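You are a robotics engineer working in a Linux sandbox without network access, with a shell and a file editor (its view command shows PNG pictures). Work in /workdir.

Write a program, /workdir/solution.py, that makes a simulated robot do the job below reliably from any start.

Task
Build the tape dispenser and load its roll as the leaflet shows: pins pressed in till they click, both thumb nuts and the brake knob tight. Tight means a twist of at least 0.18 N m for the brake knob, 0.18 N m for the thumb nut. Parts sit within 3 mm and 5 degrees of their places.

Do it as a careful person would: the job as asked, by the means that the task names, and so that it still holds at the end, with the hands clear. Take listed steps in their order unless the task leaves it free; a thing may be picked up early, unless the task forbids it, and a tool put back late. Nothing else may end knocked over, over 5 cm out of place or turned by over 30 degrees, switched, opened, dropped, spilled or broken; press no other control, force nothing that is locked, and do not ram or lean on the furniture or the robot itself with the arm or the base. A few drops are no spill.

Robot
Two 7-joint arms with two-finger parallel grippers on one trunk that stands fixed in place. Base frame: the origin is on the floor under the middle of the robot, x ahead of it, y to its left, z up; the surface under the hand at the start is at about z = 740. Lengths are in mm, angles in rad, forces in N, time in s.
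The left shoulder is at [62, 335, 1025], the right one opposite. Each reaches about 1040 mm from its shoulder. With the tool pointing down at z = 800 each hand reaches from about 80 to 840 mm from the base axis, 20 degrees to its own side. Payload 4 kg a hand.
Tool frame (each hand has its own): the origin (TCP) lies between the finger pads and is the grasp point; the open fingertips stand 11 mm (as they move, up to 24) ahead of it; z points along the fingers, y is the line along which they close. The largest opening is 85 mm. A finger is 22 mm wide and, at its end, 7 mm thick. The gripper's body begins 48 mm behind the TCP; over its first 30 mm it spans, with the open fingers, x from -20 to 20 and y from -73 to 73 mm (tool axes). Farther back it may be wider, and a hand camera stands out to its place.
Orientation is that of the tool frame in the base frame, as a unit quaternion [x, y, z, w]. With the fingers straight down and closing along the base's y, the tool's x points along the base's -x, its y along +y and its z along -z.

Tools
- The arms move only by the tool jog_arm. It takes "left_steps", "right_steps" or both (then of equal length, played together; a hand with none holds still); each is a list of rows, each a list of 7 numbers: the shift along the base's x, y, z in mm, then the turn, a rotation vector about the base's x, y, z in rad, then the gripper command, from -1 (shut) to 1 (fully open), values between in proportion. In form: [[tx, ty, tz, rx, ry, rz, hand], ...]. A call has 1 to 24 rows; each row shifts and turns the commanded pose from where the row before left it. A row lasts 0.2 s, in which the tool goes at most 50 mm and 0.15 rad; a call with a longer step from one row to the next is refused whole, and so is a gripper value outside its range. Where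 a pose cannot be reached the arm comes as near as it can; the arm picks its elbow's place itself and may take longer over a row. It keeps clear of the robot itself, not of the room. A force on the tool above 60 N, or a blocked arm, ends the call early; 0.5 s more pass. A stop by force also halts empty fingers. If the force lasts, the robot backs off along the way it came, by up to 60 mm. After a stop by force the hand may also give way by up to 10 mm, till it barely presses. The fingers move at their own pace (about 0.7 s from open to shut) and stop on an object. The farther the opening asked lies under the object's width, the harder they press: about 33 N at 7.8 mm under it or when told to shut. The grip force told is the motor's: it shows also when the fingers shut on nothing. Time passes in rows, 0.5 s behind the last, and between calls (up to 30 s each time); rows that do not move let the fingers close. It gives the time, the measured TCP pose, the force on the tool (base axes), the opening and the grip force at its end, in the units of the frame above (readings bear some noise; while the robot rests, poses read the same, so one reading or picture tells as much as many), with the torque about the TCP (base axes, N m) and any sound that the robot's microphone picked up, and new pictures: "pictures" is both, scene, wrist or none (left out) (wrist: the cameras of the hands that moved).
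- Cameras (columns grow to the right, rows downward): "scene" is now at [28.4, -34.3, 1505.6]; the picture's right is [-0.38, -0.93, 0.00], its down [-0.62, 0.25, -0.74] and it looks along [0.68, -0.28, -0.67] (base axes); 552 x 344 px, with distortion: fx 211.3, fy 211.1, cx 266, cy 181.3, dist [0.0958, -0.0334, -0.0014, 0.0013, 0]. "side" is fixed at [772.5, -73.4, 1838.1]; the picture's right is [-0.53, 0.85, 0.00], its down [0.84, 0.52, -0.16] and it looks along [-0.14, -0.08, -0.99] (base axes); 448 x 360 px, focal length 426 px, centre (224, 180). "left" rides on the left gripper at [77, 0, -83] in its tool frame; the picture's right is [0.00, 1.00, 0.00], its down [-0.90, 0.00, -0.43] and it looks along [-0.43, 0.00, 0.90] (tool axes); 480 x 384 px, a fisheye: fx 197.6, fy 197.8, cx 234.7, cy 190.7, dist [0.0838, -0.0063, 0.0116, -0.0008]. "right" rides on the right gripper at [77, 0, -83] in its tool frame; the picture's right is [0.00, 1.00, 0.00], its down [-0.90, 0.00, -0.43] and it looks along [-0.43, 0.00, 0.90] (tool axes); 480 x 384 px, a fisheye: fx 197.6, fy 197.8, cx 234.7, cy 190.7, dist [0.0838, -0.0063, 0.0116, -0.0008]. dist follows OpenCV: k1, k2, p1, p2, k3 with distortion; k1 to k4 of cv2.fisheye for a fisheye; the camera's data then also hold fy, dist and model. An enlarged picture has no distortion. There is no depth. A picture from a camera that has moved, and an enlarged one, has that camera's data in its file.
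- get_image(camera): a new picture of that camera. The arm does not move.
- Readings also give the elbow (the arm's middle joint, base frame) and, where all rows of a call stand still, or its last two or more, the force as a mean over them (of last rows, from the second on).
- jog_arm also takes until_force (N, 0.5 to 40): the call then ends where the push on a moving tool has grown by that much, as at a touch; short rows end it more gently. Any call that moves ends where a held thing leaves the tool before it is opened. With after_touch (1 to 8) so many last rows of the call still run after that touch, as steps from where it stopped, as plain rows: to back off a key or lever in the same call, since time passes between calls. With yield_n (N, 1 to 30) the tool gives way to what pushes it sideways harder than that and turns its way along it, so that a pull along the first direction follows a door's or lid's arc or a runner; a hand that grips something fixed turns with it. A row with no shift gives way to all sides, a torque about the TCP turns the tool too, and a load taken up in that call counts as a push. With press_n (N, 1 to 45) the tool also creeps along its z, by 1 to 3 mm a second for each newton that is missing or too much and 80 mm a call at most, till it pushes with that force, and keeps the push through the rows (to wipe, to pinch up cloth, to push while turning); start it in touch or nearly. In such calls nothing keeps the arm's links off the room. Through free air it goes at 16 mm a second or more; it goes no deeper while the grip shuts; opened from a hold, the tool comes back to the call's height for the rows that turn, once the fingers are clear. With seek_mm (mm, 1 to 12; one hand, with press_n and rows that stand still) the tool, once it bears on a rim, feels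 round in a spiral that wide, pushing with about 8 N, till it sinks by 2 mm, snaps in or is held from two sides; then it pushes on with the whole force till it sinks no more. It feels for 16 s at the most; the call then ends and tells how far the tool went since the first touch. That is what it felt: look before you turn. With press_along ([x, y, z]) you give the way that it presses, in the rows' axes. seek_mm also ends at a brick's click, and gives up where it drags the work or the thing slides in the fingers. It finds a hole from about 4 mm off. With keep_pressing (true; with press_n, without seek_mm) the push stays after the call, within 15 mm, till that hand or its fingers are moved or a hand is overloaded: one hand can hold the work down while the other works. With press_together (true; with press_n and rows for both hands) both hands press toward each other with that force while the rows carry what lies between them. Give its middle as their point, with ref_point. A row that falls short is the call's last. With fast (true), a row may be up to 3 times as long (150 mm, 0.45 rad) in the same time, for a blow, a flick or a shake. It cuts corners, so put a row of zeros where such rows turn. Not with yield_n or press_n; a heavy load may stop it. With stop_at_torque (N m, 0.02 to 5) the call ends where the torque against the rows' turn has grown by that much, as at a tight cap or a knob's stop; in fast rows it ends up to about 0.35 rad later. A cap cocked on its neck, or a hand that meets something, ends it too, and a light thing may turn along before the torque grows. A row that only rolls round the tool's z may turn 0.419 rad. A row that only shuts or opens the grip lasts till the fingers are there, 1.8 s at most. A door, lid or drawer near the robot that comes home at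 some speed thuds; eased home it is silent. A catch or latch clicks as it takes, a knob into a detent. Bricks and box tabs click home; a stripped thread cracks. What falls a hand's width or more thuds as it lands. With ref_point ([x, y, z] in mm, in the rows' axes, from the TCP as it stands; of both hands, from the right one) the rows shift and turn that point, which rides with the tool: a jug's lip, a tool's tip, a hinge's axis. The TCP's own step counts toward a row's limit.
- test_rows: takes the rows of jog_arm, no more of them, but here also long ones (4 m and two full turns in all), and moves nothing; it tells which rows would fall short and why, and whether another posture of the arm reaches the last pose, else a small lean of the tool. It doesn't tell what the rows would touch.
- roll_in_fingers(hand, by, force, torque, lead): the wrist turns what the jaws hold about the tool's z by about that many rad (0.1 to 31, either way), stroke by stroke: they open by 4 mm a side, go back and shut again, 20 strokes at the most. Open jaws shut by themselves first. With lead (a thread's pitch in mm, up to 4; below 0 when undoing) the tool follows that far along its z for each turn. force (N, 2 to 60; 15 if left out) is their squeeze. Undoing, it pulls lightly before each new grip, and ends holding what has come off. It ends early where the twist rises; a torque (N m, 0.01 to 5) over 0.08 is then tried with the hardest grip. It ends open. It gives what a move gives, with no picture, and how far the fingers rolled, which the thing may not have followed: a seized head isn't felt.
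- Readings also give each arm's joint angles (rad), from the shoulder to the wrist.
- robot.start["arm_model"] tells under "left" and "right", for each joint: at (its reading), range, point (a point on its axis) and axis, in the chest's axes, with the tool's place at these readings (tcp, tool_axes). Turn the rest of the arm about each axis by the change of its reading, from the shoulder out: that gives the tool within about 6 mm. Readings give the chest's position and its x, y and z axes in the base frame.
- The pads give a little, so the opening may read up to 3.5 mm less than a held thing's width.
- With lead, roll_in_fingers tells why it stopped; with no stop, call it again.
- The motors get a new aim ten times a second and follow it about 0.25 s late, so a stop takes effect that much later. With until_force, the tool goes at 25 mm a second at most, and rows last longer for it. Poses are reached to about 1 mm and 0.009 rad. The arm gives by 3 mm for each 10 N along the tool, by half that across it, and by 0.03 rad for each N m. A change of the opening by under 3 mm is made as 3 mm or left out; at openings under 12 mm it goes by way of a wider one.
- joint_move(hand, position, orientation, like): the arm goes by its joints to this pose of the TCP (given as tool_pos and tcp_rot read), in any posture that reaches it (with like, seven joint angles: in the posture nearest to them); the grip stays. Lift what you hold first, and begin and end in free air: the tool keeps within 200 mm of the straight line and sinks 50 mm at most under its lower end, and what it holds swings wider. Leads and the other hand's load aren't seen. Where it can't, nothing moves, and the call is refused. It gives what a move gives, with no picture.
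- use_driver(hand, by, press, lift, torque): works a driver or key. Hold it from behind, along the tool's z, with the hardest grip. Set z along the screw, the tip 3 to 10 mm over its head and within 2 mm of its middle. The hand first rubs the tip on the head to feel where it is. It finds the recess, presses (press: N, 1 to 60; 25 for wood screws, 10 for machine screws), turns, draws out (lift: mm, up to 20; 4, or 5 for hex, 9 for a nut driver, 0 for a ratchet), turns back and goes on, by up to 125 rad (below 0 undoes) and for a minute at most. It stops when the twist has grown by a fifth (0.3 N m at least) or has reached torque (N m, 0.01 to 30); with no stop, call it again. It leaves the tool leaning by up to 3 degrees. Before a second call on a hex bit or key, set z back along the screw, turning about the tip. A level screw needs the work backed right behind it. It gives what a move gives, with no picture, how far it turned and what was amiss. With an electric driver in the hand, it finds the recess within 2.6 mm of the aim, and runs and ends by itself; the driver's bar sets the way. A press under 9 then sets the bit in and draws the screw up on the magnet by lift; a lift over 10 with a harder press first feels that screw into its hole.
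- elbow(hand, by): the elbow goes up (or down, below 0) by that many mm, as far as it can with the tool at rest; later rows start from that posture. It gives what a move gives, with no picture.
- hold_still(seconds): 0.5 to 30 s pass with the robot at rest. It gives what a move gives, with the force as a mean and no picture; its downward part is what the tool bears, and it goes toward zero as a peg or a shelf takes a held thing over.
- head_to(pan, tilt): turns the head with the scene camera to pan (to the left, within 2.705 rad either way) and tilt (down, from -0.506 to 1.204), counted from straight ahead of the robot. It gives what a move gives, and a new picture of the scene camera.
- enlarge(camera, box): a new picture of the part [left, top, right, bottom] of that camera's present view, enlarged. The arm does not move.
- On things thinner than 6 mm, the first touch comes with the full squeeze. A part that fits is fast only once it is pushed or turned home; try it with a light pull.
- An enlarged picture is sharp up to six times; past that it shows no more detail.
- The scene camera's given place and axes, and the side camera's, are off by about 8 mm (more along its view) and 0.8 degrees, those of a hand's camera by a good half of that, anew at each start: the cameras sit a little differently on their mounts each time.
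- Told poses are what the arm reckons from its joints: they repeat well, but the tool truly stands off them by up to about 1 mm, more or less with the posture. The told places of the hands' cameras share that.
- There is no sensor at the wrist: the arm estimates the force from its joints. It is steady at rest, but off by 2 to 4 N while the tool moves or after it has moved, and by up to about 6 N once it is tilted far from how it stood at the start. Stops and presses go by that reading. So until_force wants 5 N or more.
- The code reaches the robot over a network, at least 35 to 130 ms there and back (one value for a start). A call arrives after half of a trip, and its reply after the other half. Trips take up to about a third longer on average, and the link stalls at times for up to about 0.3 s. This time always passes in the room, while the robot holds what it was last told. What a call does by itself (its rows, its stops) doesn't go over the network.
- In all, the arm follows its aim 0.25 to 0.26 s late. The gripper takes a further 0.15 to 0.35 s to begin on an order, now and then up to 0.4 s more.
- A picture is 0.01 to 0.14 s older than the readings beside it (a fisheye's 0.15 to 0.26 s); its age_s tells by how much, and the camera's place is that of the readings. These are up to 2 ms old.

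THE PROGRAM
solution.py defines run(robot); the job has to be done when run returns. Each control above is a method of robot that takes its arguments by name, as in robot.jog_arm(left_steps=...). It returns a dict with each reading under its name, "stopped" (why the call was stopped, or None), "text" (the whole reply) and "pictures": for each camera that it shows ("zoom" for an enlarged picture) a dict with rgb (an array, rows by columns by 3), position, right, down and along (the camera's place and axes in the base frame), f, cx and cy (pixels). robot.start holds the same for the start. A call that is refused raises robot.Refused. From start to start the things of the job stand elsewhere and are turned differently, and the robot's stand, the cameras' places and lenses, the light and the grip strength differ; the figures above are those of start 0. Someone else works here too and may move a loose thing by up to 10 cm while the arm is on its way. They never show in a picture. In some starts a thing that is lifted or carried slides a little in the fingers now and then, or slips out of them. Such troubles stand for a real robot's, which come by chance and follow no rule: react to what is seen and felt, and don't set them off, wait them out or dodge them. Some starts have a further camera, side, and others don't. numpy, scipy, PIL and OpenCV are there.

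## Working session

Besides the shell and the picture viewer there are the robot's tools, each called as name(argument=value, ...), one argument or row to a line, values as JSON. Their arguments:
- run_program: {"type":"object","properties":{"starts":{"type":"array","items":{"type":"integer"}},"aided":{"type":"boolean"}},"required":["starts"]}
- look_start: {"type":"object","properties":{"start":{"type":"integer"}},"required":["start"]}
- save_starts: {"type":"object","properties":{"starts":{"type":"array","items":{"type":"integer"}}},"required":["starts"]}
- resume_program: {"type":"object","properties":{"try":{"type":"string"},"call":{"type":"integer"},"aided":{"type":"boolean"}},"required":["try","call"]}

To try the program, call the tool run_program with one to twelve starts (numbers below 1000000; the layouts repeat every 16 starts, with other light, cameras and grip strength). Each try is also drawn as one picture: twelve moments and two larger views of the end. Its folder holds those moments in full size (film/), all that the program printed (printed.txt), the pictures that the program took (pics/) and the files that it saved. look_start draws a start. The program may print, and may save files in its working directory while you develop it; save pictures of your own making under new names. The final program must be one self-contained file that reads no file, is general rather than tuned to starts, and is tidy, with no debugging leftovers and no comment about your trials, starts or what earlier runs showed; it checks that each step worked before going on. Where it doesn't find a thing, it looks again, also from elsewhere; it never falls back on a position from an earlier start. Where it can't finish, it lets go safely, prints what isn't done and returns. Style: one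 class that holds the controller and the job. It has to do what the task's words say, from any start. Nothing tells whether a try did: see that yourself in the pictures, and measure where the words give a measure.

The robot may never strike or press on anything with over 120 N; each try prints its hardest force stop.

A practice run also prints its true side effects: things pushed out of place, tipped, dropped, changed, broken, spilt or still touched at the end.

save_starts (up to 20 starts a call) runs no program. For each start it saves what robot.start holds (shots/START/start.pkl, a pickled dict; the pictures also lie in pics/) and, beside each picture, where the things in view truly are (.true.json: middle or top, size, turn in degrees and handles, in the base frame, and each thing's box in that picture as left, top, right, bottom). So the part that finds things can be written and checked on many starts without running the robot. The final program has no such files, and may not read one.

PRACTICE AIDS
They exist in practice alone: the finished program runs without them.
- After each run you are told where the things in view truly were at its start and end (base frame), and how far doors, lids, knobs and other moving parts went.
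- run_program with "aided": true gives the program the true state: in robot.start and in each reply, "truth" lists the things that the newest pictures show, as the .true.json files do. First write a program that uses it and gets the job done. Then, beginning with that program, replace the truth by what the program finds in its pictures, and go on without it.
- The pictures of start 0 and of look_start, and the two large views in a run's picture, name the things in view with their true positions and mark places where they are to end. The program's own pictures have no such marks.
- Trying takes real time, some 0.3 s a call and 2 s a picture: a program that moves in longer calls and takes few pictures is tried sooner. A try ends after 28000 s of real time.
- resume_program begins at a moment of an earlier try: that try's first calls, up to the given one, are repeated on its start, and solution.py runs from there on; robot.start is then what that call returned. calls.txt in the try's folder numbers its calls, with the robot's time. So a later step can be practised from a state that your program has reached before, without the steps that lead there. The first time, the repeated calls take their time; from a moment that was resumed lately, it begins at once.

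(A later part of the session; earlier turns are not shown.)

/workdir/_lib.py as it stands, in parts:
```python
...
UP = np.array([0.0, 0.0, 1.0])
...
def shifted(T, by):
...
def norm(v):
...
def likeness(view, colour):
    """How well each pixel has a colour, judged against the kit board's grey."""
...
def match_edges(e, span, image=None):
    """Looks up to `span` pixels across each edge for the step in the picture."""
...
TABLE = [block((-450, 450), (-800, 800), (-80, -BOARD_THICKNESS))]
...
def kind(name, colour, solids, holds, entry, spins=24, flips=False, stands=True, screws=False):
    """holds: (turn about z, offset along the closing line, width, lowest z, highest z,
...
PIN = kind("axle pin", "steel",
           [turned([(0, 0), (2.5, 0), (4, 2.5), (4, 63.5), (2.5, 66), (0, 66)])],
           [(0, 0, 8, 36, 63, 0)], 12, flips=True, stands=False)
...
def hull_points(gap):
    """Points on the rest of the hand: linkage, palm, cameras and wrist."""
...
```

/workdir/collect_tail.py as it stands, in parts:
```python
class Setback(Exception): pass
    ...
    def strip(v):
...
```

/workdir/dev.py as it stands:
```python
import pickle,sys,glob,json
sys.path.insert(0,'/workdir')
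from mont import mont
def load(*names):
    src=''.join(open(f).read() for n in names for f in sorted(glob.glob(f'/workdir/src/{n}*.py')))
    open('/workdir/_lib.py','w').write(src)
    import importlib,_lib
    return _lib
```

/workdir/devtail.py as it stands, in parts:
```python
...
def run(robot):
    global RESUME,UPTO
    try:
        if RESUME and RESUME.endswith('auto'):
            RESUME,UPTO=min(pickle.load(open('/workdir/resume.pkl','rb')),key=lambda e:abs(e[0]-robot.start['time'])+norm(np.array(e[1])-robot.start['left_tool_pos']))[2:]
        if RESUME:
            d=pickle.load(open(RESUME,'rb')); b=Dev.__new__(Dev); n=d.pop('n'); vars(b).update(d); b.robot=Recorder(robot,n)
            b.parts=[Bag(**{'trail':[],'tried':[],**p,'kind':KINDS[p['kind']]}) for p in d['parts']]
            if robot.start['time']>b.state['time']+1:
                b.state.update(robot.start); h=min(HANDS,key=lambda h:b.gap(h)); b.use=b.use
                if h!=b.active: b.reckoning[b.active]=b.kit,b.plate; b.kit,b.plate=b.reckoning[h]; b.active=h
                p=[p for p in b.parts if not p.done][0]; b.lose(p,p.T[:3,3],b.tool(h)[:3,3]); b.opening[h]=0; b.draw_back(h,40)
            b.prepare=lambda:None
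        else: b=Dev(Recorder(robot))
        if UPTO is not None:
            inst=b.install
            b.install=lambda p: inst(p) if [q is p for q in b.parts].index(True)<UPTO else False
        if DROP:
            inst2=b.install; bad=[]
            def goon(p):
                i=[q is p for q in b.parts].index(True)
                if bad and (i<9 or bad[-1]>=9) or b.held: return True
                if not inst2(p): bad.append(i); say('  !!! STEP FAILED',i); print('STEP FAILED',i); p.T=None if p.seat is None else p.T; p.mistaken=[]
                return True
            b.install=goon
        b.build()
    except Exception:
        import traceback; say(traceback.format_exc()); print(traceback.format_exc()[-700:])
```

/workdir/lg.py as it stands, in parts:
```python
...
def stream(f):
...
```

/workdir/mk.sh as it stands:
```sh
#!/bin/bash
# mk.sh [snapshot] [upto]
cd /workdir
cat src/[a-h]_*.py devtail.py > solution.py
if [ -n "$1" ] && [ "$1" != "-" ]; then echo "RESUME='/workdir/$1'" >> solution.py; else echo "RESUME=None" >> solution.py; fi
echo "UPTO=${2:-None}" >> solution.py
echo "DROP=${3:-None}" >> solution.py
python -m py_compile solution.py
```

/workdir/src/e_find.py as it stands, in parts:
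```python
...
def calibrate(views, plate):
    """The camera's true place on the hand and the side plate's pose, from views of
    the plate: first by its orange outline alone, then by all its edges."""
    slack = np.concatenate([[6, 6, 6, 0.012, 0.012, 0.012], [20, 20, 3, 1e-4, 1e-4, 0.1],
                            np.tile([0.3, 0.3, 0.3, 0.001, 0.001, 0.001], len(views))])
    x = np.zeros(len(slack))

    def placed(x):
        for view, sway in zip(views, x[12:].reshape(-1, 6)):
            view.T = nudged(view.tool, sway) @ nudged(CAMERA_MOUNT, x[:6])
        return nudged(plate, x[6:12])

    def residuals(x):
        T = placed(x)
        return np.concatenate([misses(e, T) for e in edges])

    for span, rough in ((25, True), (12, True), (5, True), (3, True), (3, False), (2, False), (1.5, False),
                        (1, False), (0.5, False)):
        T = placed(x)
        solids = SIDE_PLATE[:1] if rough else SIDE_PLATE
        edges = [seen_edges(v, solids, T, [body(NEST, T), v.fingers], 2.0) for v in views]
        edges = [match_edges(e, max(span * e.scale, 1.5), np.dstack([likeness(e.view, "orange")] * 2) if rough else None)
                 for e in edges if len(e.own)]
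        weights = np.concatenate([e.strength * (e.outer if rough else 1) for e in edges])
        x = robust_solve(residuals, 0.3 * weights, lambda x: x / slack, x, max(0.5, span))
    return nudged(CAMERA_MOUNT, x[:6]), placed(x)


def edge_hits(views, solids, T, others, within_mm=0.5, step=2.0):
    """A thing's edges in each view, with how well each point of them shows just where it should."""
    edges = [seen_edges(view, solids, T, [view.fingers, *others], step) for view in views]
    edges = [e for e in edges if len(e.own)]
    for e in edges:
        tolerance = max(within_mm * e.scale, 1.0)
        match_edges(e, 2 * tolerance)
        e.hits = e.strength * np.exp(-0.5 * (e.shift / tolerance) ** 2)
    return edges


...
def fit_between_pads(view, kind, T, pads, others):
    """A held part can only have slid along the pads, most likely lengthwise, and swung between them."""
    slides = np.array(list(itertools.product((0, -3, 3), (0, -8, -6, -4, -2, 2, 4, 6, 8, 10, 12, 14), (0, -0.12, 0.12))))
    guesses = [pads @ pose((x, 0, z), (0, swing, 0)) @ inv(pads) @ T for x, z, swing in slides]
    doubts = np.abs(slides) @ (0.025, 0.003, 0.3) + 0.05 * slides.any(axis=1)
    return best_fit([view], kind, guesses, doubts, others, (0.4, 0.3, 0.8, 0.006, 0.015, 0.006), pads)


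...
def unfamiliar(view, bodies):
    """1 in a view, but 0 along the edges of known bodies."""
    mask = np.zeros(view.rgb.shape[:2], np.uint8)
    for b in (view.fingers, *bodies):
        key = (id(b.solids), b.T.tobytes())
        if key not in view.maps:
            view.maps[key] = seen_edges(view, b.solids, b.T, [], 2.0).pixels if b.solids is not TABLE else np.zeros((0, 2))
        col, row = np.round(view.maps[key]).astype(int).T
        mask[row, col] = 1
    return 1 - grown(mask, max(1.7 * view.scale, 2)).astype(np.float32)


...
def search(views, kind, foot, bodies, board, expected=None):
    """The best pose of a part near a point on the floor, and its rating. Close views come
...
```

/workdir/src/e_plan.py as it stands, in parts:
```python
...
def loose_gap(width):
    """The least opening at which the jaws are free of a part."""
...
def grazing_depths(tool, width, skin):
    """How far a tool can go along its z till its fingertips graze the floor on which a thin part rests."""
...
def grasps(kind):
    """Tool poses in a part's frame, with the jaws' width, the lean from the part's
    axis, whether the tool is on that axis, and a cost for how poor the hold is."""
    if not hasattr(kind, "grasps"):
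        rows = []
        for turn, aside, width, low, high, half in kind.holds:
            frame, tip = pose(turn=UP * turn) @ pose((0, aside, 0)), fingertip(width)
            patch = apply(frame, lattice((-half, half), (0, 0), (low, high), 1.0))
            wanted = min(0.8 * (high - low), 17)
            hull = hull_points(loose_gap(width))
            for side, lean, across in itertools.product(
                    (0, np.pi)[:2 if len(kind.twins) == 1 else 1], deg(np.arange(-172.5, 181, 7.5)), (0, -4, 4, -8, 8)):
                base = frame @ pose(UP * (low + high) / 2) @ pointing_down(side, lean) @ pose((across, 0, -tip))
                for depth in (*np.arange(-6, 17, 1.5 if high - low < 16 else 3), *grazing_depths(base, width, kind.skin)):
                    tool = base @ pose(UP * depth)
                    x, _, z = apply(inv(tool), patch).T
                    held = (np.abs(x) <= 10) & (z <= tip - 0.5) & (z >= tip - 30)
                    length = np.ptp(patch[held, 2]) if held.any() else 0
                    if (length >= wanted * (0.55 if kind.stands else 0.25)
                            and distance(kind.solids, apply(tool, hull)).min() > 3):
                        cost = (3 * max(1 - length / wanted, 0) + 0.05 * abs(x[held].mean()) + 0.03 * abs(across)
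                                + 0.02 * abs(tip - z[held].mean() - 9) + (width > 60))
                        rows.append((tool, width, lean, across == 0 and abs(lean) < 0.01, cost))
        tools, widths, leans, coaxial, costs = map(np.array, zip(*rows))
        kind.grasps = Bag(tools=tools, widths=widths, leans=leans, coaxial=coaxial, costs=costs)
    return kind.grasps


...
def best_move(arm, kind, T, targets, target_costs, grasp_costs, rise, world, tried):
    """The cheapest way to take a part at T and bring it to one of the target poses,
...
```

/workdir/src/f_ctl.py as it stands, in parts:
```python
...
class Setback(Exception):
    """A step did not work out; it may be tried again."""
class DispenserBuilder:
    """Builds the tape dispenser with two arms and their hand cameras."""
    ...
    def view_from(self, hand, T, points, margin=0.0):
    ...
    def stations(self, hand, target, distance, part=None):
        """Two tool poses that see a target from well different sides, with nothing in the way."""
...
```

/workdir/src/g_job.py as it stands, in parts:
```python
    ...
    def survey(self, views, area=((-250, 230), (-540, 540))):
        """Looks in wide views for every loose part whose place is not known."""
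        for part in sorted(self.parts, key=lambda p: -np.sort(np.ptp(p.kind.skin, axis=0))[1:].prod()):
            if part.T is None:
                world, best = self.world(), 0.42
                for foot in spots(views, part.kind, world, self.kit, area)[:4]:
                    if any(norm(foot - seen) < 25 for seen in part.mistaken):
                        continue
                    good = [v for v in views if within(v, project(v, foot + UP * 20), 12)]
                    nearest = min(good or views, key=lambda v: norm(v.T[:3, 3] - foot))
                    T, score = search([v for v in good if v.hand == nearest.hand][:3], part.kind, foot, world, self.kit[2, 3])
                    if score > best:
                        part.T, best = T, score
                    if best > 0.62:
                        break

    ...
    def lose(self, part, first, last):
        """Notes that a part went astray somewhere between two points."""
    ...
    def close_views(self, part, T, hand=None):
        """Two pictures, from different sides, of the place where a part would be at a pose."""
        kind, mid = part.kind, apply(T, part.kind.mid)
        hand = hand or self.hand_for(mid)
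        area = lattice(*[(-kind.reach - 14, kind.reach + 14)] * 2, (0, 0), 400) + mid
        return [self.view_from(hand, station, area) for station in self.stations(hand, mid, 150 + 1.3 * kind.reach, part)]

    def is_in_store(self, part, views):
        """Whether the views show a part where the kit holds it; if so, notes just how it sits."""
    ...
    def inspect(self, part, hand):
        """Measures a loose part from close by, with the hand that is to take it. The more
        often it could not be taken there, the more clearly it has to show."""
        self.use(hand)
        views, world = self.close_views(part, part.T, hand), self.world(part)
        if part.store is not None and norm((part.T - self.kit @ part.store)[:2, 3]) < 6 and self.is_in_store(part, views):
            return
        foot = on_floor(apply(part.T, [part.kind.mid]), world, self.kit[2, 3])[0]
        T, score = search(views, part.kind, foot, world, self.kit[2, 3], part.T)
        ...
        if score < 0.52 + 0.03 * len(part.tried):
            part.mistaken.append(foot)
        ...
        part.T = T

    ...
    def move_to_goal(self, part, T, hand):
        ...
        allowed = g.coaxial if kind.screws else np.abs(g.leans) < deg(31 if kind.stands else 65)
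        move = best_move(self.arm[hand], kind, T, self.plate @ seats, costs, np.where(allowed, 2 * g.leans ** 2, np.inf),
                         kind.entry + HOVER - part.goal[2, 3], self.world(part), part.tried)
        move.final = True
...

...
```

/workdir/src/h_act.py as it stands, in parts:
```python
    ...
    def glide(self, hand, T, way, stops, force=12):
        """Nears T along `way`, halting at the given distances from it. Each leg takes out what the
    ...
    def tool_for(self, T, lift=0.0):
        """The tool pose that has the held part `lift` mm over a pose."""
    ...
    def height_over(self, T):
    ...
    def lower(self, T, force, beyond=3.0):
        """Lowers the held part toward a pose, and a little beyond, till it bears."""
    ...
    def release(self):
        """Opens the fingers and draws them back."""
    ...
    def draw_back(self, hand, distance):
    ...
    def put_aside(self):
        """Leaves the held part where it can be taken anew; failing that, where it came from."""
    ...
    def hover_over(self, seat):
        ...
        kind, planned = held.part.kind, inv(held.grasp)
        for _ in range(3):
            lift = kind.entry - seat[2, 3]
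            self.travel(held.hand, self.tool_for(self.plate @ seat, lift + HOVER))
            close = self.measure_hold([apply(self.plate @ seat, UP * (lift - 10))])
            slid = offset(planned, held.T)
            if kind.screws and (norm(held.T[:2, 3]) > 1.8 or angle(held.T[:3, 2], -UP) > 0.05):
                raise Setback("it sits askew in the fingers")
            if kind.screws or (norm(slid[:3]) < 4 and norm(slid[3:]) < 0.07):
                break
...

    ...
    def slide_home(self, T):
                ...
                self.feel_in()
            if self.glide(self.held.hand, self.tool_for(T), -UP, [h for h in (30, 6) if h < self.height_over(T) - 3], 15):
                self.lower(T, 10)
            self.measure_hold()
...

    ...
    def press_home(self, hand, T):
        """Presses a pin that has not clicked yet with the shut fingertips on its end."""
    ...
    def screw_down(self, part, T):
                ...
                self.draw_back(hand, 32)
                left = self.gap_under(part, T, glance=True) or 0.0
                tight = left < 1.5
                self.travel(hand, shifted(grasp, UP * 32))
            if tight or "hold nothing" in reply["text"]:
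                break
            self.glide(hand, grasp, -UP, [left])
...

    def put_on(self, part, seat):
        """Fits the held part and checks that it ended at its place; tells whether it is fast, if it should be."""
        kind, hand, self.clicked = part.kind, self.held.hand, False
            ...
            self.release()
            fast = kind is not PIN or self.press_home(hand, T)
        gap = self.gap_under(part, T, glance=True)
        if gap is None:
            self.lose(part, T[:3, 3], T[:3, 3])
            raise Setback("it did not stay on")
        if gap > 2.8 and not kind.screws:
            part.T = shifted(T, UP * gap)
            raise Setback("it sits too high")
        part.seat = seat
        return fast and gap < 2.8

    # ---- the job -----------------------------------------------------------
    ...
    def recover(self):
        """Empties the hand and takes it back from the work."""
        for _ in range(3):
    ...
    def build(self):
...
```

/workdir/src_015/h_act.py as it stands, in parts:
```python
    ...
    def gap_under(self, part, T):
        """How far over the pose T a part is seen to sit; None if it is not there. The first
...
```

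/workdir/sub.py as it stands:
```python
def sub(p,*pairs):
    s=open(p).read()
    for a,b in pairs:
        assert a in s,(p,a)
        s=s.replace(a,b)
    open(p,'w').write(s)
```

resume_program(
  try="015_start28",
  call=71,
  aided=true,
)

```text
start 28: the program ran to its end; ended at 137 s after 1 calls; force stops 0; side effects: none; picture: runs/017_start28/film.png
truly, at the start (base frame, mm): brake washer middle [730.0, -195.0, 762.0], turned -90.0 degrees; roll hub middle [484.0, -183.0, 774.0], turned -177.0 degrees; new tape roll middle [599.0, -333.0, 776.0], turned -53.0 degrees; brake collar middle [553.0, -438.0, 751.0], turned -2.0 degrees; pressure roller middle [722.0, 9.0, 774.0], turned -42.0 degrees; guide roller middle [485.0, 163.0, 774.0], turned 146.0 degrees; tape wiper middle [510.0, 335.0, 777.0], turned -90.0 degrees; hand grip middle [622.0, 460.0, 773.0], turned 129.0 degrees; cheek plate middle [664.0, 308.0, 762.0], turned 68.0 degrees; brake knob middle [708.0, -78.0, 761.0], turned 153.0 degrees; axle pin middle [510.0, 205.0, 785.0], turned -90.0 degrees; thumb nut middle [469.0, -376.0, 759.0], turned 174.0 degrees; axle pin middle [510.0, 265.0, 785.0], turned -90.0 degrees; thumb nut middle [447.0, -263.0, 752.0], turned -29.0 degrees; side plate middle [600.0, 5.0, 790.0], turned -90.0 degrees; tape dispenser kit board middle [620.0, 5.0, 756.0], turned -90.0 degrees
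truly, at the end (base frame, mm): brake washer middle [730.0, -195.0, 762.0], turned -90.0 degrees; roll hub middle [484.0, -183.0, 774.0], turned -177.0 degrees; new tape roll middle [599.0, -333.0, 776.0], turned -53.0 degrees; brake collar middle [553.0, -438.0, 751.0], turned -2.0 degrees; pressure roller middle [722.0, 9.0, 774.0], turned -42.0 degrees; guide roller middle [485.0, 163.0, 774.0], turned 146.0 degrees; tape wiper middle [510.0, 335.0, 777.0], turned -90.0 degrees; hand grip middle [622.0, 460.0, 773.0], turned 129.0 degrees; cheek plate middle [664.0, 308.0, 762.0], turned 68.0 degrees; brake knob middle [708.0, -78.0, 761.0], turned 153.0 degrees; axle pin middle [524.0, 158.0, 785.0], turned -94.0 degrees; thumb nut middle [469.0, -376.0, 759.0], turned 174.0 degrees; axle pin middle [510.0, 265.0, 785.0], turned -90.0 degrees; thumb nut middle [447.0, -263.0, 752.0], turned -29.0 degrees; side plate middle [600.0, 5.0, 790.0], turned -90.0 degrees; tape dispenser kit board middle [620.0, 5.0, 756.0], turned -90.0 degrees
Traceback (most recent call last):
  File "solution.py", line 1941, in run
    b.build()
    ~~~~~~~^^
  File "solution.py", line 1857, in build
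    self.snapshot(part)  #dev
    ~~~~~~~~~~~~~^^^^^^
  File "solution.py", line 1903, in snapshot
    pickle.dump(d,open(f'snap{i}.pkl','wb'))
    ~~~~~~~~~~~^^^^^^^^^^^^^^^^^^^^^^^^^^^^^
_pickle.PicklingError: Can't pickle <class '<run_path>.Dev'>: import of module '<run_path>' failed
```

resume_program(
  try="015_start30",
  call=71,
  aided=true,
)

```text
start 30: the program ran to its end; ended at 143 s after 1 calls; force stops 0; side effects: none; picture: runs/018_start30/film.png
truly, at the start (base frame, mm): brake washer middle [730.0, -295.0, 762.0], turned -90.0 degrees; roll hub middle [464.0, -124.0, 774.0], turned -106.0 degrees; new tape roll middle [626.0, -544.0, 773.0], turned -25.0 degrees; brake collar middle [756.0, -493.0, 758.0], turned 116.0 degrees; pressure roller middle [666.0, 49.0, 774.0], turned 28.0 degrees; guide roller middle [482.0, 309.0, 774.0], turned 147.0 degrees; tape wiper middle [510.0, 235.0, 777.0], turned -90.0 degrees; hand grip middle [650.0, 309.0, 778.0], turned 44.0 degrees; cheek plate middle [711.0, 177.0, 762.0], turned 169.0 degrees; brake knob middle [697.0, -23.0, 761.0], turned 33.0 degrees; axle pin middle [510.0, 105.0, 785.0], turned -90.0 degrees; thumb nut middle [566.0, -445.0, 759.0], turned -174.0 degrees; axle pin middle [510.0, 165.0, 785.0], turned -90.0 degrees; thumb nut middle [628.0, -355.0, 759.0], turned 59.0 degrees; side plate middle [600.0, -95.0, 790.0], turned -90.0 degrees; tape dispenser kit board middle [620.0, -95.0, 756.0], turned -90.0 degrees
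truly, at the end (base frame, mm): brake washer middle [730.0, -295.0, 762.0], turned -90.0 degrees; roll hub middle [464.0, -124.0, 774.0], turned -106.0 degrees; new tape roll middle [626.0, -544.0, 773.0], turned -25.0 degrees; brake collar middle [756.0, -493.0, 758.0], turned 116.0 degrees; pressure roller middle [666.0, 49.0, 774.0], turned 28.0 degrees; guide roller middle [482.0, 309.0, 774.0], turned 147.0 degrees; tape wiper middle [510.0, 235.0, 777.0], turned -90.0 degrees; hand grip middle [650.0, 309.0, 778.0], turned 44.0 degrees; cheek plate middle [711.0, 177.0, 762.0], turned 169.0 degrees; brake knob middle [697.0, -23.0, 761.0], turned 33.0 degrees; axle pin middle [510.0, 105.0, 785.0], turned -89.0 degrees; thumb nut middle [566.0, -445.0, 759.0], turned -174.0 degrees; axle pin middle [510.0, 165.0, 785.0], turned -90.0 degrees; thumb nut middle [628.0, -355.0, 759.0], turned 59.0 degrees; side plate middle [600.0, -95.0, 790.0], turned -90.0 degrees; tape dispenser kit board middle [620.0, -95.0, 756.0], turned -90.0 degrees
Traceback (most recent call last):
  File "solution.py", line 1941, in run
    b.build()
    ~~~~~~~^^
  File "solution.py", line 1857, in build
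    self.snapshot(part)  #dev
    ~~~~~~~~~~~~~^^^^^^
  File "solution.py", line 1903, in snapshot
    pickle.dump(d,open(f'snap{i}.pkl','wb'))
    ~~~~~~~~~~~^^^^^^^^^^^^^^^^^^^^^^^^^^^^^
_pickle.PicklingError: Can't pickle <class '<run_path>.Dev'>: import of module '<run_path>' failed
```

resume_program(
  try="015_start31",
  call=235,
  aided=true,
)

```text
start 31: the program ran to its end; ended at 394 s after 1 calls; force stops 0; side effects: none; picture: runs/019_start31/film.png
truly, at the start (base frame, mm): brake washer middle [780.0, -195.0, 762.0], turned -90.0 degrees; roll hub middle [514.0, -92.0, 774.0], turned 91.0 degrees; new tape roll middle [589.0, -379.0, 776.0], turned 92.0 degrees; brake collar middle [700.0, -310.0, 758.0], turned 38.0 degrees; pressure roller middle [743.0, 145.0, 774.0], turned -54.0 degrees; guide roller middle [546.0, 58.0, 774.0], turned 55.0 degrees; tape wiper middle [560.0, 335.0, 777.0], turned -90.0 degrees; hand grip middle [584.0, 417.0, 778.0], turned -162.0 degrees; cheek plate middle [721.0, 265.0, 762.0], turned -178.0 degrees; brake knob middle [674.0, 148.0, 761.0], turned -170.0 degrees; axle pin middle [560.0, 205.0, 785.0], turned -90.0 degrees; thumb nut middle [634.0, -285.0, 759.0], turned -94.0 degrees; axle pin middle [560.0, 265.0, 785.0], turned -90.0 degrees; thumb nut middle [771.0, -393.0, 759.0], turned -176.0 degrees; side plate middle [650.0, 5.0, 790.0], turned -90.0 degrees; tape dispenser kit board middle [670.0, 5.0, 756.0], turned -90.0 degrees
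truly, at the end (base frame, mm): brake washer middle [780.0, -195.0, 762.0], turned -90.0 degrees; roll hub middle [514.0, -92.0, 774.0], turned 91.0 degrees; new tape roll middle [589.0, -379.0, 776.0], turned 92.0 degrees; brake collar middle [700.0, -310.0, 758.0], turned 38.0 degrees; pressure roller middle [612.0, 83.0, 786.0], turned -69.0 degrees; guide roller middle [613.0, 34.0, 786.0], turned 55.0 degrees; tape wiper middle [622.0, 104.0, 778.0], turned -90.0 degrees; hand grip middle [686.0, 57.0, 784.0], turned 90.0 degrees; cheek plate middle [721.0, 265.0, 762.0], turned -178.0 degrees; brake knob middle [674.0, 148.0, 761.0], turned -170.0 degrees; axle pin middle [612.0, 35.0, 787.0], turned -105.0 degrees; thumb nut middle [634.0, -285.0, 759.0], turned -94.0 degrees; axle pin middle [612.0, 83.0, 787.0], turned -105.0 degrees; thumb nut middle [771.0, -393.0, 759.0], turned -176.0 degrees; side plate middle [650.0, 5.0, 790.0], turned -90.0 degrees; tape dispenser kit board middle [670.0, 5.0, 756.0], turned -90.0 degrees
Traceback (most recent call last):
  File "solution.py", line 1941, in run
    b.build()
    ~~~~~~~^^
  File "solution.py", line 1857, in build
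    self.snapshot(part)  #dev
    ~~~~~~~~~~~~~^^^^^^
  File "solution.py", line 1903, in snapshot
    pickle.dump(d,open(f'snap{i}.pkl','wb'))
    ~~~~~~~~~~~^^^^^^^^^^^^^^^^^^^^^^^^^^^^^
_pickle.PicklingError: Can't pickle <class '<run_path>.Dev'>: import of module '<run_path>' failed
```

resume_program(
  try="015_start25",
  call=291,
  aided=true,
)

```text
start 25: the program ran to its end; ended at 503 s after 1 calls; force stops 0; side effects: none; picture: runs/020_start25/film.png
truly, at the start (base frame, mm): brake washer middle [730.0, -245.0, 762.0], turned -90.0 degrees; roll hub middle [513.0, -236.0, 774.0], turned 10.0 degrees; new tape roll middle [477.0, -398.0, 776.0], turned -7.0 degrees; brake collar middle [569.0, -328.0, 758.0], turned -164.0 degrees; pressure roller middle [748.0, -47.0, 774.0], turned 4.0 degrees; guide roller middle [766.0, 225.0, 774.0], turned -159.0 degrees; tape wiper middle [510.0, 285.0, 777.0], turned -90.0 degrees; hand grip middle [593.0, 409.0, 773.0], turned 142.0 degrees; cheek plate middle [675.0, 211.0, 762.0], turned 89.0 degrees; brake knob middle [605.0, -196.0, 761.0], turned 28.0 degrees; axle pin middle [510.0, 155.0, 785.0], turned -90.0 degrees; thumb nut middle [769.0, -487.0, 751.0], turned -155.0 degrees; axle pin middle [510.0, 215.0, 785.0], turned -90.0 degrees; thumb nut middle [683.0, -459.0, 759.0], turned -134.0 degrees; side plate middle [600.0, -45.0, 790.0], turned -90.0 degrees; tape dispenser kit board middle [620.0, -45.0, 756.0], turned -90.0 degrees
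truly, at the end (base frame, mm): brake washer middle [730.0, -245.0, 762.0], turned -90.0 degrees; roll hub middle [513.0, -236.0, 774.0], turned 10.0 degrees; new tape roll middle [477.0, -398.0, 776.0], turned -7.0 degrees; brake collar middle [569.0, -328.0, 758.0], turned -164.0 degrees; pressure roller middle [563.0, 34.0, 786.0], turned -90.0 degrees; guide roller middle [563.0, -14.0, 786.0], turned 171.0 degrees; tape wiper middle [545.0, 193.0, 777.0], turned -90.0 degrees; hand grip middle [637.0, 9.0, 784.0], turned 90.0 degrees; cheek plate middle [675.0, 211.0, 762.0], turned 89.0 degrees; brake knob middle [605.0, -196.0, 761.0], turned 28.0 degrees; axle pin middle [562.0, -14.0, 787.0], turned -106.0 degrees; thumb nut middle [769.0, -486.0, 751.0], turned -155.0 degrees; axle pin middle [563.0, 34.0, 787.0], turned -105.0 degrees; thumb nut middle [683.0, -459.0, 759.0], turned -134.0 degrees; side plate middle [600.0, -44.0, 790.0], turned -90.0 degrees; tape dispenser kit board middle [620.0, -45.0, 756.0], turned -90.0 degrees
Traceback (most recent call last):
  File "solution.py", line 1941, in run
    b.build()
    ~~~~~~~^^
  File "solution.py", line 1857, in build
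    self.snapshot(part)  #dev
    ~~~~~~~~~~~~~^^^^^^
  File "solution.py", line 1903, in snapshot
    pickle.dump(d,open(f'snap{i}.pkl','wb'))
    ~~~~~~~~~~~^^^^^^^^^^^^^^^^^^^^^^^^^^^^^
_pickle.PicklingError: Can't pickle <class '<run_path>.Dev'>: import of module '<run_path>' failed
```

resume_program(
  try="015_start18",
  call=376,
  aided=true,
)

```text
start 18: the program ran to its end; ended at 849 s after 1 calls; force stops 0; side effects: none; picture: runs/021_start18/film.png
truly, at the start (base frame, mm): brake washer middle [730.0, -145.0, 762.0], turned -90.0 degrees; roll hub middle [504.0, -137.0, 774.0], turned -109.0 degrees; new tape roll middle [558.0, -318.0, 776.0], turned -134.0 degrees; brake collar middle [735.0, -358.0, 758.0], turned 84.0 degrees; pressure roller middle [689.0, 86.0, 774.0], turned -107.0 degrees; guide roller middle [514.0, 157.0, 774.0], turned 62.0 degrees; tape wiper middle [510.0, 385.0, 777.0], turned -90.0 degrees; hand grip middle [759.0, 401.0, 778.0], turned -19.0 degrees; cheek plate middle [602.0, 407.0, 762.0], turned 75.0 degrees; brake knob middle [732.0, -18.0, 761.0], turned 75.0 degrees; axle pin middle [510.0, 255.0, 785.0], turned -90.0 degrees; thumb nut middle [662.0, -272.0, 759.0], turned -34.0 degrees; axle pin middle [510.0, 315.0, 785.0], turned -90.0 degrees; thumb nut middle [770.0, -269.0, 759.0], turned -56.0 degrees; side plate middle [600.0, 55.0, 790.0], turned -90.0 degrees; tape dispenser kit board middle [620.0, 55.0, 756.0], turned -90.0 degrees
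truly, at the end (base frame, mm): brake washer middle [601.0, 4.0, 760.0], turned -60.0 degrees; roll hub middle [601.0, 4.0, 784.0], turned -109.0 degrees; new tape roll middle [600.0, 4.0, 789.0], turned -104.0 degrees; brake collar middle [614.0, -34.0, 819.0], turned 103.0 degrees; pressure roller middle [689.0, 86.0, 774.0], turned -107.0 degrees; guide roller middle [514.0, 157.0, 774.0], turned 62.0 degrees; tape wiper middle [510.0, 385.0, 777.0], turned -90.0 degrees; hand grip middle [759.0, 401.0, 778.0], turned -19.0 degrees; cheek plate middle [602.0, 407.0, 762.0], turned 75.0 degrees; brake knob middle [732.0, -18.0, 761.0], turned 75.0 degrees; axle pin middle [563.0, 85.0, 787.0], turned -105.0 degrees; thumb nut middle [662.0, -272.0, 759.0], turned -34.0 degrees; axle pin middle [510.0, 315.0, 785.0], turned -95.0 degrees; thumb nut middle [770.0, -269.0, 759.0], turned -56.0 degrees; side plate middle [600.0, 56.0, 790.0], turned -90.0 degrees; tape dispenser kit board middle [620.0, 55.0, 756.0], turned -90.0 degrees
Traceback (most recent call last):
  File "solution.py", line 1941, in run
    b.build()
    ~~~~~~~^^
  File "solution.py", line 1857, in build
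    self.snapshot(part)  #dev
    ~~~~~~~~~~~~~^^^^^^
  File "solution.py", line 1903, in snapshot
    pickle.dump(d,open(f'snap{i}.pkl','wb'))
    ~~~~~~~~~~~^^^^^^^^^^^^^^^^^^^^^^^^^^^^^
_pickle.PicklingError: Can't pickle <class '<run_path>.Dev'>: import of module '<run_path>' failed
```

```bash
cd /workdir && python - <<'E'
from sub import sub
sub('devtail.py',("; b.use=b.use",""))
E
./mk.sh auto && grep -n "b.use" solution.py; ls runs | tail -7; ls resume.pkl
```

```text
015_start31
016_start21
017_start28
018_start30
019_start31
020_start25
021_start18
resume.pkl
```

```bash
cd /workdir && ls -ld --time-style=full-iso runs/01[6-9]* runs/02* | cut -c30-; ls -l --time-style=full-iso runs/016_start21 | cut -c30-
```

```text
 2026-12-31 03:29:13.824523798 +0000 runs/016_start21
 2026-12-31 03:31:09.084529308 +0000 runs/017_start28
 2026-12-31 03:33:14.588535308 +0000 runs/018_start30
 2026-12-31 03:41:54.904560183 +0000 runs/019_start31
 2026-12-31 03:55:16.132598486 +0000 runs/020_start25
 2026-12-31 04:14:23.336653330 +0000 runs/021_start18

685 1970-01-01 00:00:00.000000000 +0000 calls.txt
096 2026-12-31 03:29:13.816523798 +0000 film
033 1970-01-01 00:00:00.000000000 +0000 film.png
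182 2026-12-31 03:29:06.973273354 +0000 log.pkl
483 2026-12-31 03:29:06.976523471 +0000 notes.txt
434 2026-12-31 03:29:06.976523471 +0000 printed.txt
559 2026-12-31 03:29:06.976338959 +0000 snap1.pkl
697 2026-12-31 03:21:52.688753901 +0000 solution.py
```

resume_program(
  try="015_start21",
  call=141,
  aided=true,
)

```text
start 21: the program ran to its end; ended at 294 s after 30 calls; force stops 0; side effects: none; picture: runs/022_start21/film.png
truly, at the start (base frame, mm): brake washer middle [730.0, -245.0, 762.0], turned -90.0 degrees; roll hub middle [457.0, -174.0, 774.0], turned 146.0 degrees; new tape roll middle [518.0, -428.0, 776.0], turned 171.0 degrees; brake collar middle [632.0, -404.0, 758.0], turned -159.0 degrees; pressure roller middle [590.0, 145.0, 774.0], turned -90.0 degrees; guide roller middle [565.0, 302.0, 774.0], turned 75.0 degrees; tape wiper middle [510.0, 285.0, 777.0], turned -90.0 degrees; hand grip middle [638.0, 363.0, 778.0], turned 90.0 degrees; cheek plate middle [694.0, 224.0, 762.0], turned 87.0 degrees; brake knob middle [680.0, -194.0, 761.0], turned -16.0 degrees; axle pin middle [510.0, 155.0, 785.0], turned -90.0 degrees; thumb nut middle [610.0, -302.0, 759.0], turned 83.0 degrees; axle pin middle [510.0, 215.0, 785.0], turned -90.0 degrees; thumb nut middle [702.0, -426.0, 759.0], turned 175.0 degrees; side plate middle [600.0, -45.0, 790.0], turned -90.0 degrees; tape dispenser kit board middle [620.0, -45.0, 756.0], turned -90.0 degrees
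truly, at the end (base frame, mm): brake washer middle [730.0, -245.0, 762.0], turned -90.0 degrees; roll hub middle [457.0, -174.0, 774.0], turned 146.0 degrees; new tape roll middle [518.0, -428.0, 776.0], turned 171.0 degrees; brake collar middle [632.0, -404.0, 758.0], turned -159.0 degrees; pressure roller middle [590.0, 145.0, 774.0], turned -90.0 degrees; guide roller middle [565.0, 302.0, 774.0], turned 75.0 degrees; tape wiper middle [510.0, 285.0, 777.0], turned -90.0 degrees; hand grip middle [638.0, 363.0, 778.0], turned 90.0 degrees; cheek plate middle [694.0, 224.0, 762.0], turned 87.0 degrees; brake knob middle [680.0, -194.0, 761.0], turned -16.0 degrees; axle pin middle [563.0, -15.0, 787.0], turned -104.0 degrees; thumb nut middle [610.0, -302.0, 759.0], turned 83.0 degrees; axle pin middle [562.0, 33.0, 787.0], turned -105.0 degrees; thumb nut middle [702.0, -426.0, 759.0], turned 175.0 degrees
Not done: guide roller, pressure roller, hand grip, tape wiper, cheek plate, thumb nut, thumb nut, brake washer, roll hub, tape roll, brake collar, brake knob.
```

resume_program(
  try="015_start28",
  call=71,
  aided=true,
)

```text
start 28: the program ran to its end; ended at 210 s after 47 calls; force stops 0; side effects: none; picture: runs/023_start28/film.png
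truly, at the start (base frame, mm): brake washer middle [730.0, -195.0, 762.0], turned -90.0 degrees; roll hub middle [484.0, -183.0, 774.0], turned -177.0 degrees; new tape roll middle [599.0, -333.0, 776.0], turned -53.0 degrees; brake collar middle [553.0, -438.0, 751.0], turned -2.0 degrees; pressure roller middle [722.0, 9.0, 774.0], turned -42.0 degrees; guide roller middle [485.0, 163.0, 774.0], turned 146.0 degrees; tape wiper middle [510.0, 335.0, 777.0], turned -90.0 degrees; hand grip middle [622.0, 460.0, 773.0], turned 129.0 degrees; cheek plate middle [664.0, 308.0, 762.0], turned 68.0 degrees; brake knob middle [708.0, -78.0, 761.0], turned 153.0 degrees; axle pin middle [510.0, 205.0, 785.0], turned -90.0 degrees; thumb nut middle [469.0, -376.0, 759.0], turned 174.0 degrees; axle pin middle [510.0, 265.0, 785.0], turned -90.0 degrees; thumb nut middle [447.0, -263.0, 752.0], turned -29.0 degrees; side plate middle [600.0, 5.0, 790.0], turned -90.0 degrees; tape dispenser kit board middle [620.0, 5.0, 756.0], turned -90.0 degrees
truly, at the end (base frame, mm): brake washer middle [730.0, -195.0, 762.0], turned -90.0 degrees; roll hub middle [484.0, -183.0, 774.0], turned -177.0 degrees; new tape roll middle [599.0, -333.0, 776.0], turned -53.0 degrees; brake collar middle [553.0, -438.0, 751.0], turned -2.0 degrees; pressure roller middle [722.0, 9.0, 774.0], turned -42.0 degrees; guide roller middle [485.0, 163.0, 774.0], turned 146.0 degrees; tape wiper middle [510.0, 335.0, 777.0], turned -90.0 degrees; hand grip middle [622.0, 460.0, 773.0], turned 129.0 degrees; cheek plate middle [664.0, 308.0, 762.0], turned 68.0 degrees; brake knob middle [708.0, -78.0, 761.0], turned 153.0 degrees; axle pin middle [563.0, 35.0, 787.0], turned -109.0 degrees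; thumb nut middle [469.0, -376.0, 759.0], turned 174.0 degrees; axle pin middle [510.0, 265.0, 785.0], turned -90.0 degrees; thumb nut middle [447.0, -263.0, 752.0], turned -29.0 degrees
Not done: axle pin, guide roller, pressure roller, hand grip, tape wiper, cheek plate, thumb nut, thumb nut, brake washer, roll hub, tape roll, brake collar, brake knob.
```

```bash
cd /workdir; for d in runs/02[23]*; do echo "## $d"; grep -v glide $d/notes.txt | cut -c1-200; done
```

```text
## runs/022_start21
== step 1 axle pin call 123 t=263.0 cpu=1 mem=94
  sits [-0.35 -0.41  6.71  0.33 -0.19  0.  ] 0.77
  sits [-0.26 -0.24  6.7   0.35 -0.14  0.  ] 0.75
   push 12.48 [-2.0, -0.3, -0.6]
   push 10.78 [-1.7, -0.3, -0.2]
   push 9.18 [-0.9, -0.1, 0.4]
   push 8.88 [-1.2, -0.4, 3.0]
   push 7.68 [-1.5, -0.9, 5.0]
   push 7.18 [-1.3, -1.1, 6.9]
   push 6.68 [-1.6, -0.6, 8.3]
  [147] jog_arm t=287.4 heard: snap
   push 4.08 [-1.1, -1.1, 7.1]
   push 2.78 [-1.3, -0.7, 9.1]
  sits [-0.16  0.01  0.72  0.33 -0.17  0.  ] 0.89
== step 2 guide roller call 151 t=290.8 cpu=3 mem=109
## runs/023_start28
== step 0 axle pin call 53 t=136.7 cpu=0 mem=95
stored axle pin [-0.08 -0.02 -0.01  0.   -0.   -0.  ] 0.23
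inspected axle pin [-0.2  -0.05  0.41] 0.65 0.0
  move left True 0.03 0.0 [ 0.    0.   67.97] 0.0
  hover [ 0.1   0.08 -0.01  0.   -0.   -0.  ] 0.84
  shut 7.9 8 [ 0.11  0.   -0.76 -0.   -0.   -0.  ]
  in hand [ 0.11 -0.18  0.04  0.17  0.2  -0.  ] 0.93
  plate [-0.09 -0.03 -0.12 -0.01 -0.01 -0.09] 0.87
  lowered [ 0.19  0.18 -3.1  -0.18 -0.04  0.18] [-2.2, -0.2, 4.2]
   push 9.2 [-2.7, -0.1, 6.2]
   push 8.2 [-2.8, 0.2, 8.0]
   push 7.4 [-2.8, 0.4, 10.5]
   push 6.9 [-2.6, 0.9, 11.9]
  [93] jog_arm t=201.6 heard: snap
   push 3.5 [-1.6, -0.4, 9.1]
   push 3.3 [-2.6, 0.5, 12.5]
  sits [ 0.09 -0.03 -1.   -0.11  0.14 -0.  ] 0.92
== step 1 axle pin call 98 t=206.6 cpu=15 mem=135
```

```bash
cd /workdir && python - <<'E'
from sub import sub
sub('src/h_act.py',
('''                left = self.gap_under(part, T, glance=True) or 0.0
                tight = left < 1.5
''','''                left = self.gap_under(part, T, glance=True)
                if left is None:
                    return False
                tight = left < 1.5
'''),
('''            fast = kind is not PIN or self.press_home(hand, T)
        gap = self.gap_under(part, T, glance=True)
        if gap is None:
            self.lose(part, T[:3, 3], T[:3, 3])
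            raise Setback("it did not stay on")
        if gap > 2.8 and not kind.screws:
            part.T = shifted(T, UP * gap)
            raise Setback("it sits too high")
        part.seat = seat
        return fast and gap < 2.8
''','''            fast = kind is PIN and self.press_home(hand, T)
        gap = self.gap_under(part, T, glance=True)
        if gap is None and not fast:
            self.lose(part, T[:3, 3], T[:3, 3])
            raise Setback("it did not stay on")
        high = gap is not None and gap > 2.8
        if high and not kind.screws:
            part.T = shifted(T, UP * gap)
            raise Setback("it sits too high")
        part.seat = seat
        return not kind.screws or (fast and not high)
'''),
('''"""Fits the held part and checks that it ended at its place; tells whether it is fast, if it should be."""''',
 '''"""Fits the held part and checks that it ended at its place. False if a nut or knob is on but not tight."""'''),
('''        for _ in range(3):
            try:
                if self.held:
                    self.put_aside()
                return self.draw_back(self.active, 40)
            except Setback as why:
                print(f"While letting go: {why}.")
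''','''        for attempt in range(4):
            try:
                if self.held and attempt < 3:
                    self.put_aside()
                elif self.held:
                    self.lower(self.kit, 8)
                    self.release()
                return self.draw_back(self.active, 40)
            except Setback as why:
                print(f"While letting go: {why}.")
'''),
('"""Empties the hand and takes it back from the work."""','"""Empties the hand, at the last on whatever is under it, and takes it back from the work."""'))
E
cat > mkfinal.py <<'E'
import glob,re,ast
HEAD='''"""Builds the tape dispenser and loads its roll, in the order of the leaflet.

Every part is modelled by simple solids, which are fitted to the edges in enlarged pictures of
the hand cameras. The side plate is found first and serves to calibrate both cameras. Each part
is then measured from close by, taken with a grasp that also serves for fitting it (or stood up
on the board first), measured again in the fingers, and lowered onto its post by sight and feel.
Pins are pushed till they click, nuts and knob turned till the twist rises. A part that has been
moved, or has left the fingers, is looked for and taken anew.

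Lengths are in mm, angles in rad, forces in N.
"""
'''
TAIL='''

def run(robot):
    DispenserBuilder(robot).build()
'''
parts=[open(f).read() for f in sorted(glob.glob('src/[a-h]_*.py'))]
s=''
for p in parts:
    p=p.strip('\n')
    s+=('' if not s else '\n' if p.startswith('    ') else '\n\n')+p+'\n'
s='\n'.join(l for l in s.split('\n') if not l.endswith('#dev'))
s=HEAD+s+TAIL
open('final.py','w').write(s); t=ast.parse(s)
for i,l in enumerate(s.split('\n'),1):
    if len(l)>120 or l!=l.rstrip(): print('LONG',i,len(l),l.strip()[:70])
names=[n.name for n in ast.walk(t) if isinstance(n,(ast.FunctionDef,ast.ClassDef))]+[x.id for n in t.body if isinstance(n,ast.Assign) for g in n.targets for x in ast.walk(g) if isinstance(x,ast.Name)]
for n in set(names):
    if len(re.findall(r'\b'+n+r'\b',s))<2: print('UNUSED',n)
for f in ast.walk(t):
    if isinstance(f,ast.FunctionDef):
        st={x.id for x in ast.walk(f) if isinstance(x,ast.Name) and isinstance(x.ctx,ast.Store)}|{a.arg for a in f.args.args}
        ld={x.id for x in ast.walk(f) if isinstance(x,ast.Name) and isinstance(x.ctx,ast.Load)}
        if st-ld-{'_','self'}: print('unused local',f.name,st-ld-{'_','self'})
print(len(s.split('\n')),'lines', 'note' in s and re.findall(r'self\.(?:note|keep|snapshot)\(',s))
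E
python mkfinal.py; OMP_NUM_THREADS=1 python - <<'E'
from lg import *
for d in sorted(glob.glob('runs/014_start*')+glob.glob('runs/015_start2[46]')):
    t={}
    for n,k,r in stream(d+'/log.pkl'):
        for x in r.get('truth') or []: t[x['name']]=x
    print(d,{n.split()[-1][:5]:x['tilt'] for n,x in t.items() if x['tilt']})
E
```

```text
LONG 683 121 edges = [match_edges(e, max(span * e.scale, 1.5), np.dstack([likeness(
LONG 721 121 slides = np.array(list(itertools.product((0, -3, 3), (0, -8, -6, -4, -
LONG 740 123 view.maps[key] = seen_edges(view, b.solids, b.T, [], 2.0).pixels if b.
LONG 964 122 for depth in (*np.arange(-6, 17, 1.5 if high - low < 16 else 3), *graz
LONG 1316 126 T, score = search([v for v in good if v.hand == nearest.hand][:3], par
LONG 1361 122 return [self.view_from(hand, station, area) for station in self.statio
LONG 1378 122 if part.store is not None and norm((part.T - self.kit @ part.store)[:2
LONG 1436 121 move = best_move(self.arm[hand], kind, T, self.plate @ seats, costs, n
LONG 1681 122 if self.glide(self.held.hand, self.tool_for(T), -UP, [h for h in (30, 
UNUSED __init__
1872 lines []
runs/014_start0 {}
runs/014_start1 {'hub': 12, 'grip': 90}Traceback (most recent call last):
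  File "<stdin>", line 6, in <module>
KeyError: 'tilt'
```

```bash
cd /workdir && python - <<'E'
from sub import sub
sub('src/e_find.py',
('''        edges = [match_edges(e, max(span * e.scale, 1.5), np.dstack([likeness(e.view, "orange")] * 2) if rough else None)
                 for e in edges if len(e.own)]
''','''        edges = [e for e in edges if len(e.own)]
        for e in edges:
            match_edges(e, max(span * e.scale, 1.5), np.dstack([likeness(e.view, "orange")] * 2) if rough else None)
'''),
('''    slides = np.array(list(itertools.product((0, -3, 3), (0, -8, -6, -4, -2, 2, 4, 6, 8, 10, 12, 14), (0, -0.12, 0.12))))
''','''    lengthwise = sorted(range(-8, 15, 2), key=abs)
    slides = np.array(list(itertools.product((0, -3, 3), lengthwise, (0, -0.12, 0.12))))
'''),
('''    for b in (view.fingers, *bodies):
        key''','''    for b in (view.fingers, *(b for b in bodies if b.solids is not TABLE)):
        key'''),
('''.pixels if b.solids is not TABLE else np.zeros((0, 2))''','.pixels'))
sub('src/e_plan.py',
('''                for depth in (*np.arange(-6, 17, 1.5 if high - low < 16 else 3), *grazing_depths(base, width, kind.skin)):
''','''                for depth in (*depths, *grazing_depths(base, width, kind.skin)):
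'''),
('''            hull = hull_points(loose_gap(width))
''','''            hull = hull_points(loose_gap(width))
            depths = np.arange(-6, 17, 1.5 if high - low < 16 else 3)
'''))
sub('src/g_job.py',
('''                    T, score = search([v for v in good if v.hand == nearest.hand][:3], part.kind, foot, world, self.kit[2, 3])
''','''                    good = [v for v in good if v.hand == nearest.hand][:3]
                    T, score = search(good, part.kind, foot, world, self.kit[2, 3])
'''),
('''        return [self.view_from(hand, station, area) for station in self.stations(hand, mid, 150 + 1.3 * kind.reach, part)]
''','''        stations = self.stations(hand, mid, 150 + 1.3 * kind.reach, part)
        return [self.view_from(hand, station, area) for station in stations]
'''),
('''        if part.store is not None and norm((part.T - self.kit @ part.store)[:2, 3]) < 6 and self.is_in_store(part, views):
''','''        stored = part.store is not None and norm((part.T - self.kit @ part.store)[:2, 3]) < 6
        if stored and self.is_in_store(part, views):
'''),
('''        move = best_move(self.arm[hand], kind, T, self.plate @ seats, costs, np.where(allowed, 2 * g.leans ** 2, np.inf),
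''','''        grasp_costs = np.where(allowed, 2 * g.leans ** 2, np.inf)
        move = best_move(self.arm[hand], kind, T, self.plate @ seats, costs, grasp_costs,
'''))
sub('src/h_act.py',
('''            if self.glide(self.held.hand, self.tool_for(T), -UP, [h for h in (30, 6) if h < self.height_over(T) - 3], 15):
''','''            stops = [height for height in (30, 6) if height < self.height_over(T) - 3]
            if self.glide(self.held.hand, self.tool_for(T), -UP, stops, 15):
'''))
E
python mkfinal.py; OMP_NUM_THREADS=1 python - <<'E'
from lg import *
for d in sorted(glob.glob('runs/014_start*')+glob.glob('runs/015_start2[46]')):
    t={}
    for n,k,r in stream(d+'/log.pkl'):
        for x in r.get('truth') or []: t[x['name']]=x
    print(d,{n.split()[-1][:5]:x.get('tilt') for n,x in t.items() if x.get('tilt')})
print(t['tape wiper'])
E
```

```text
UNUSED __init__
1880 lines []
runs/014_start0 {}
runs/014_start1 {'hub': 12, 'grip': 90}
runs/014_start11 {}
runs/014_start12 {'colla': 90, 'rolle': 1, 'plate': 1, 'pin': 1}
runs/014_start13 {'hub': 12, 'grip': 90, 'pin': 90}
runs/014_start4 {}
runs/014_start6 {'hub': 9, 'roll': 13, 'rolle': 90, 'grip': 14}
runs/014_start7 {'plate': 2}
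runs/015_start24 {}
runs/015_start26 {}
{'name': 'tape wiper', 'centre': [650.0, 55.0, 783.0], 'size': [4.0, 24.0, 50.0], 'yaw': -90.0, 'tilt': 0, 'foot_top_z': [758.0, 808.0]}
```

```bash
cd /workdir && cp final.py solution.py && cp final.py final_A.py && python -m py_compile solution.py && free -m
```

```text
               total        used        free      shared  buff/cache   available
Mem:            3984         348        3583          13         283        3636
Swap:              0           0           0
```

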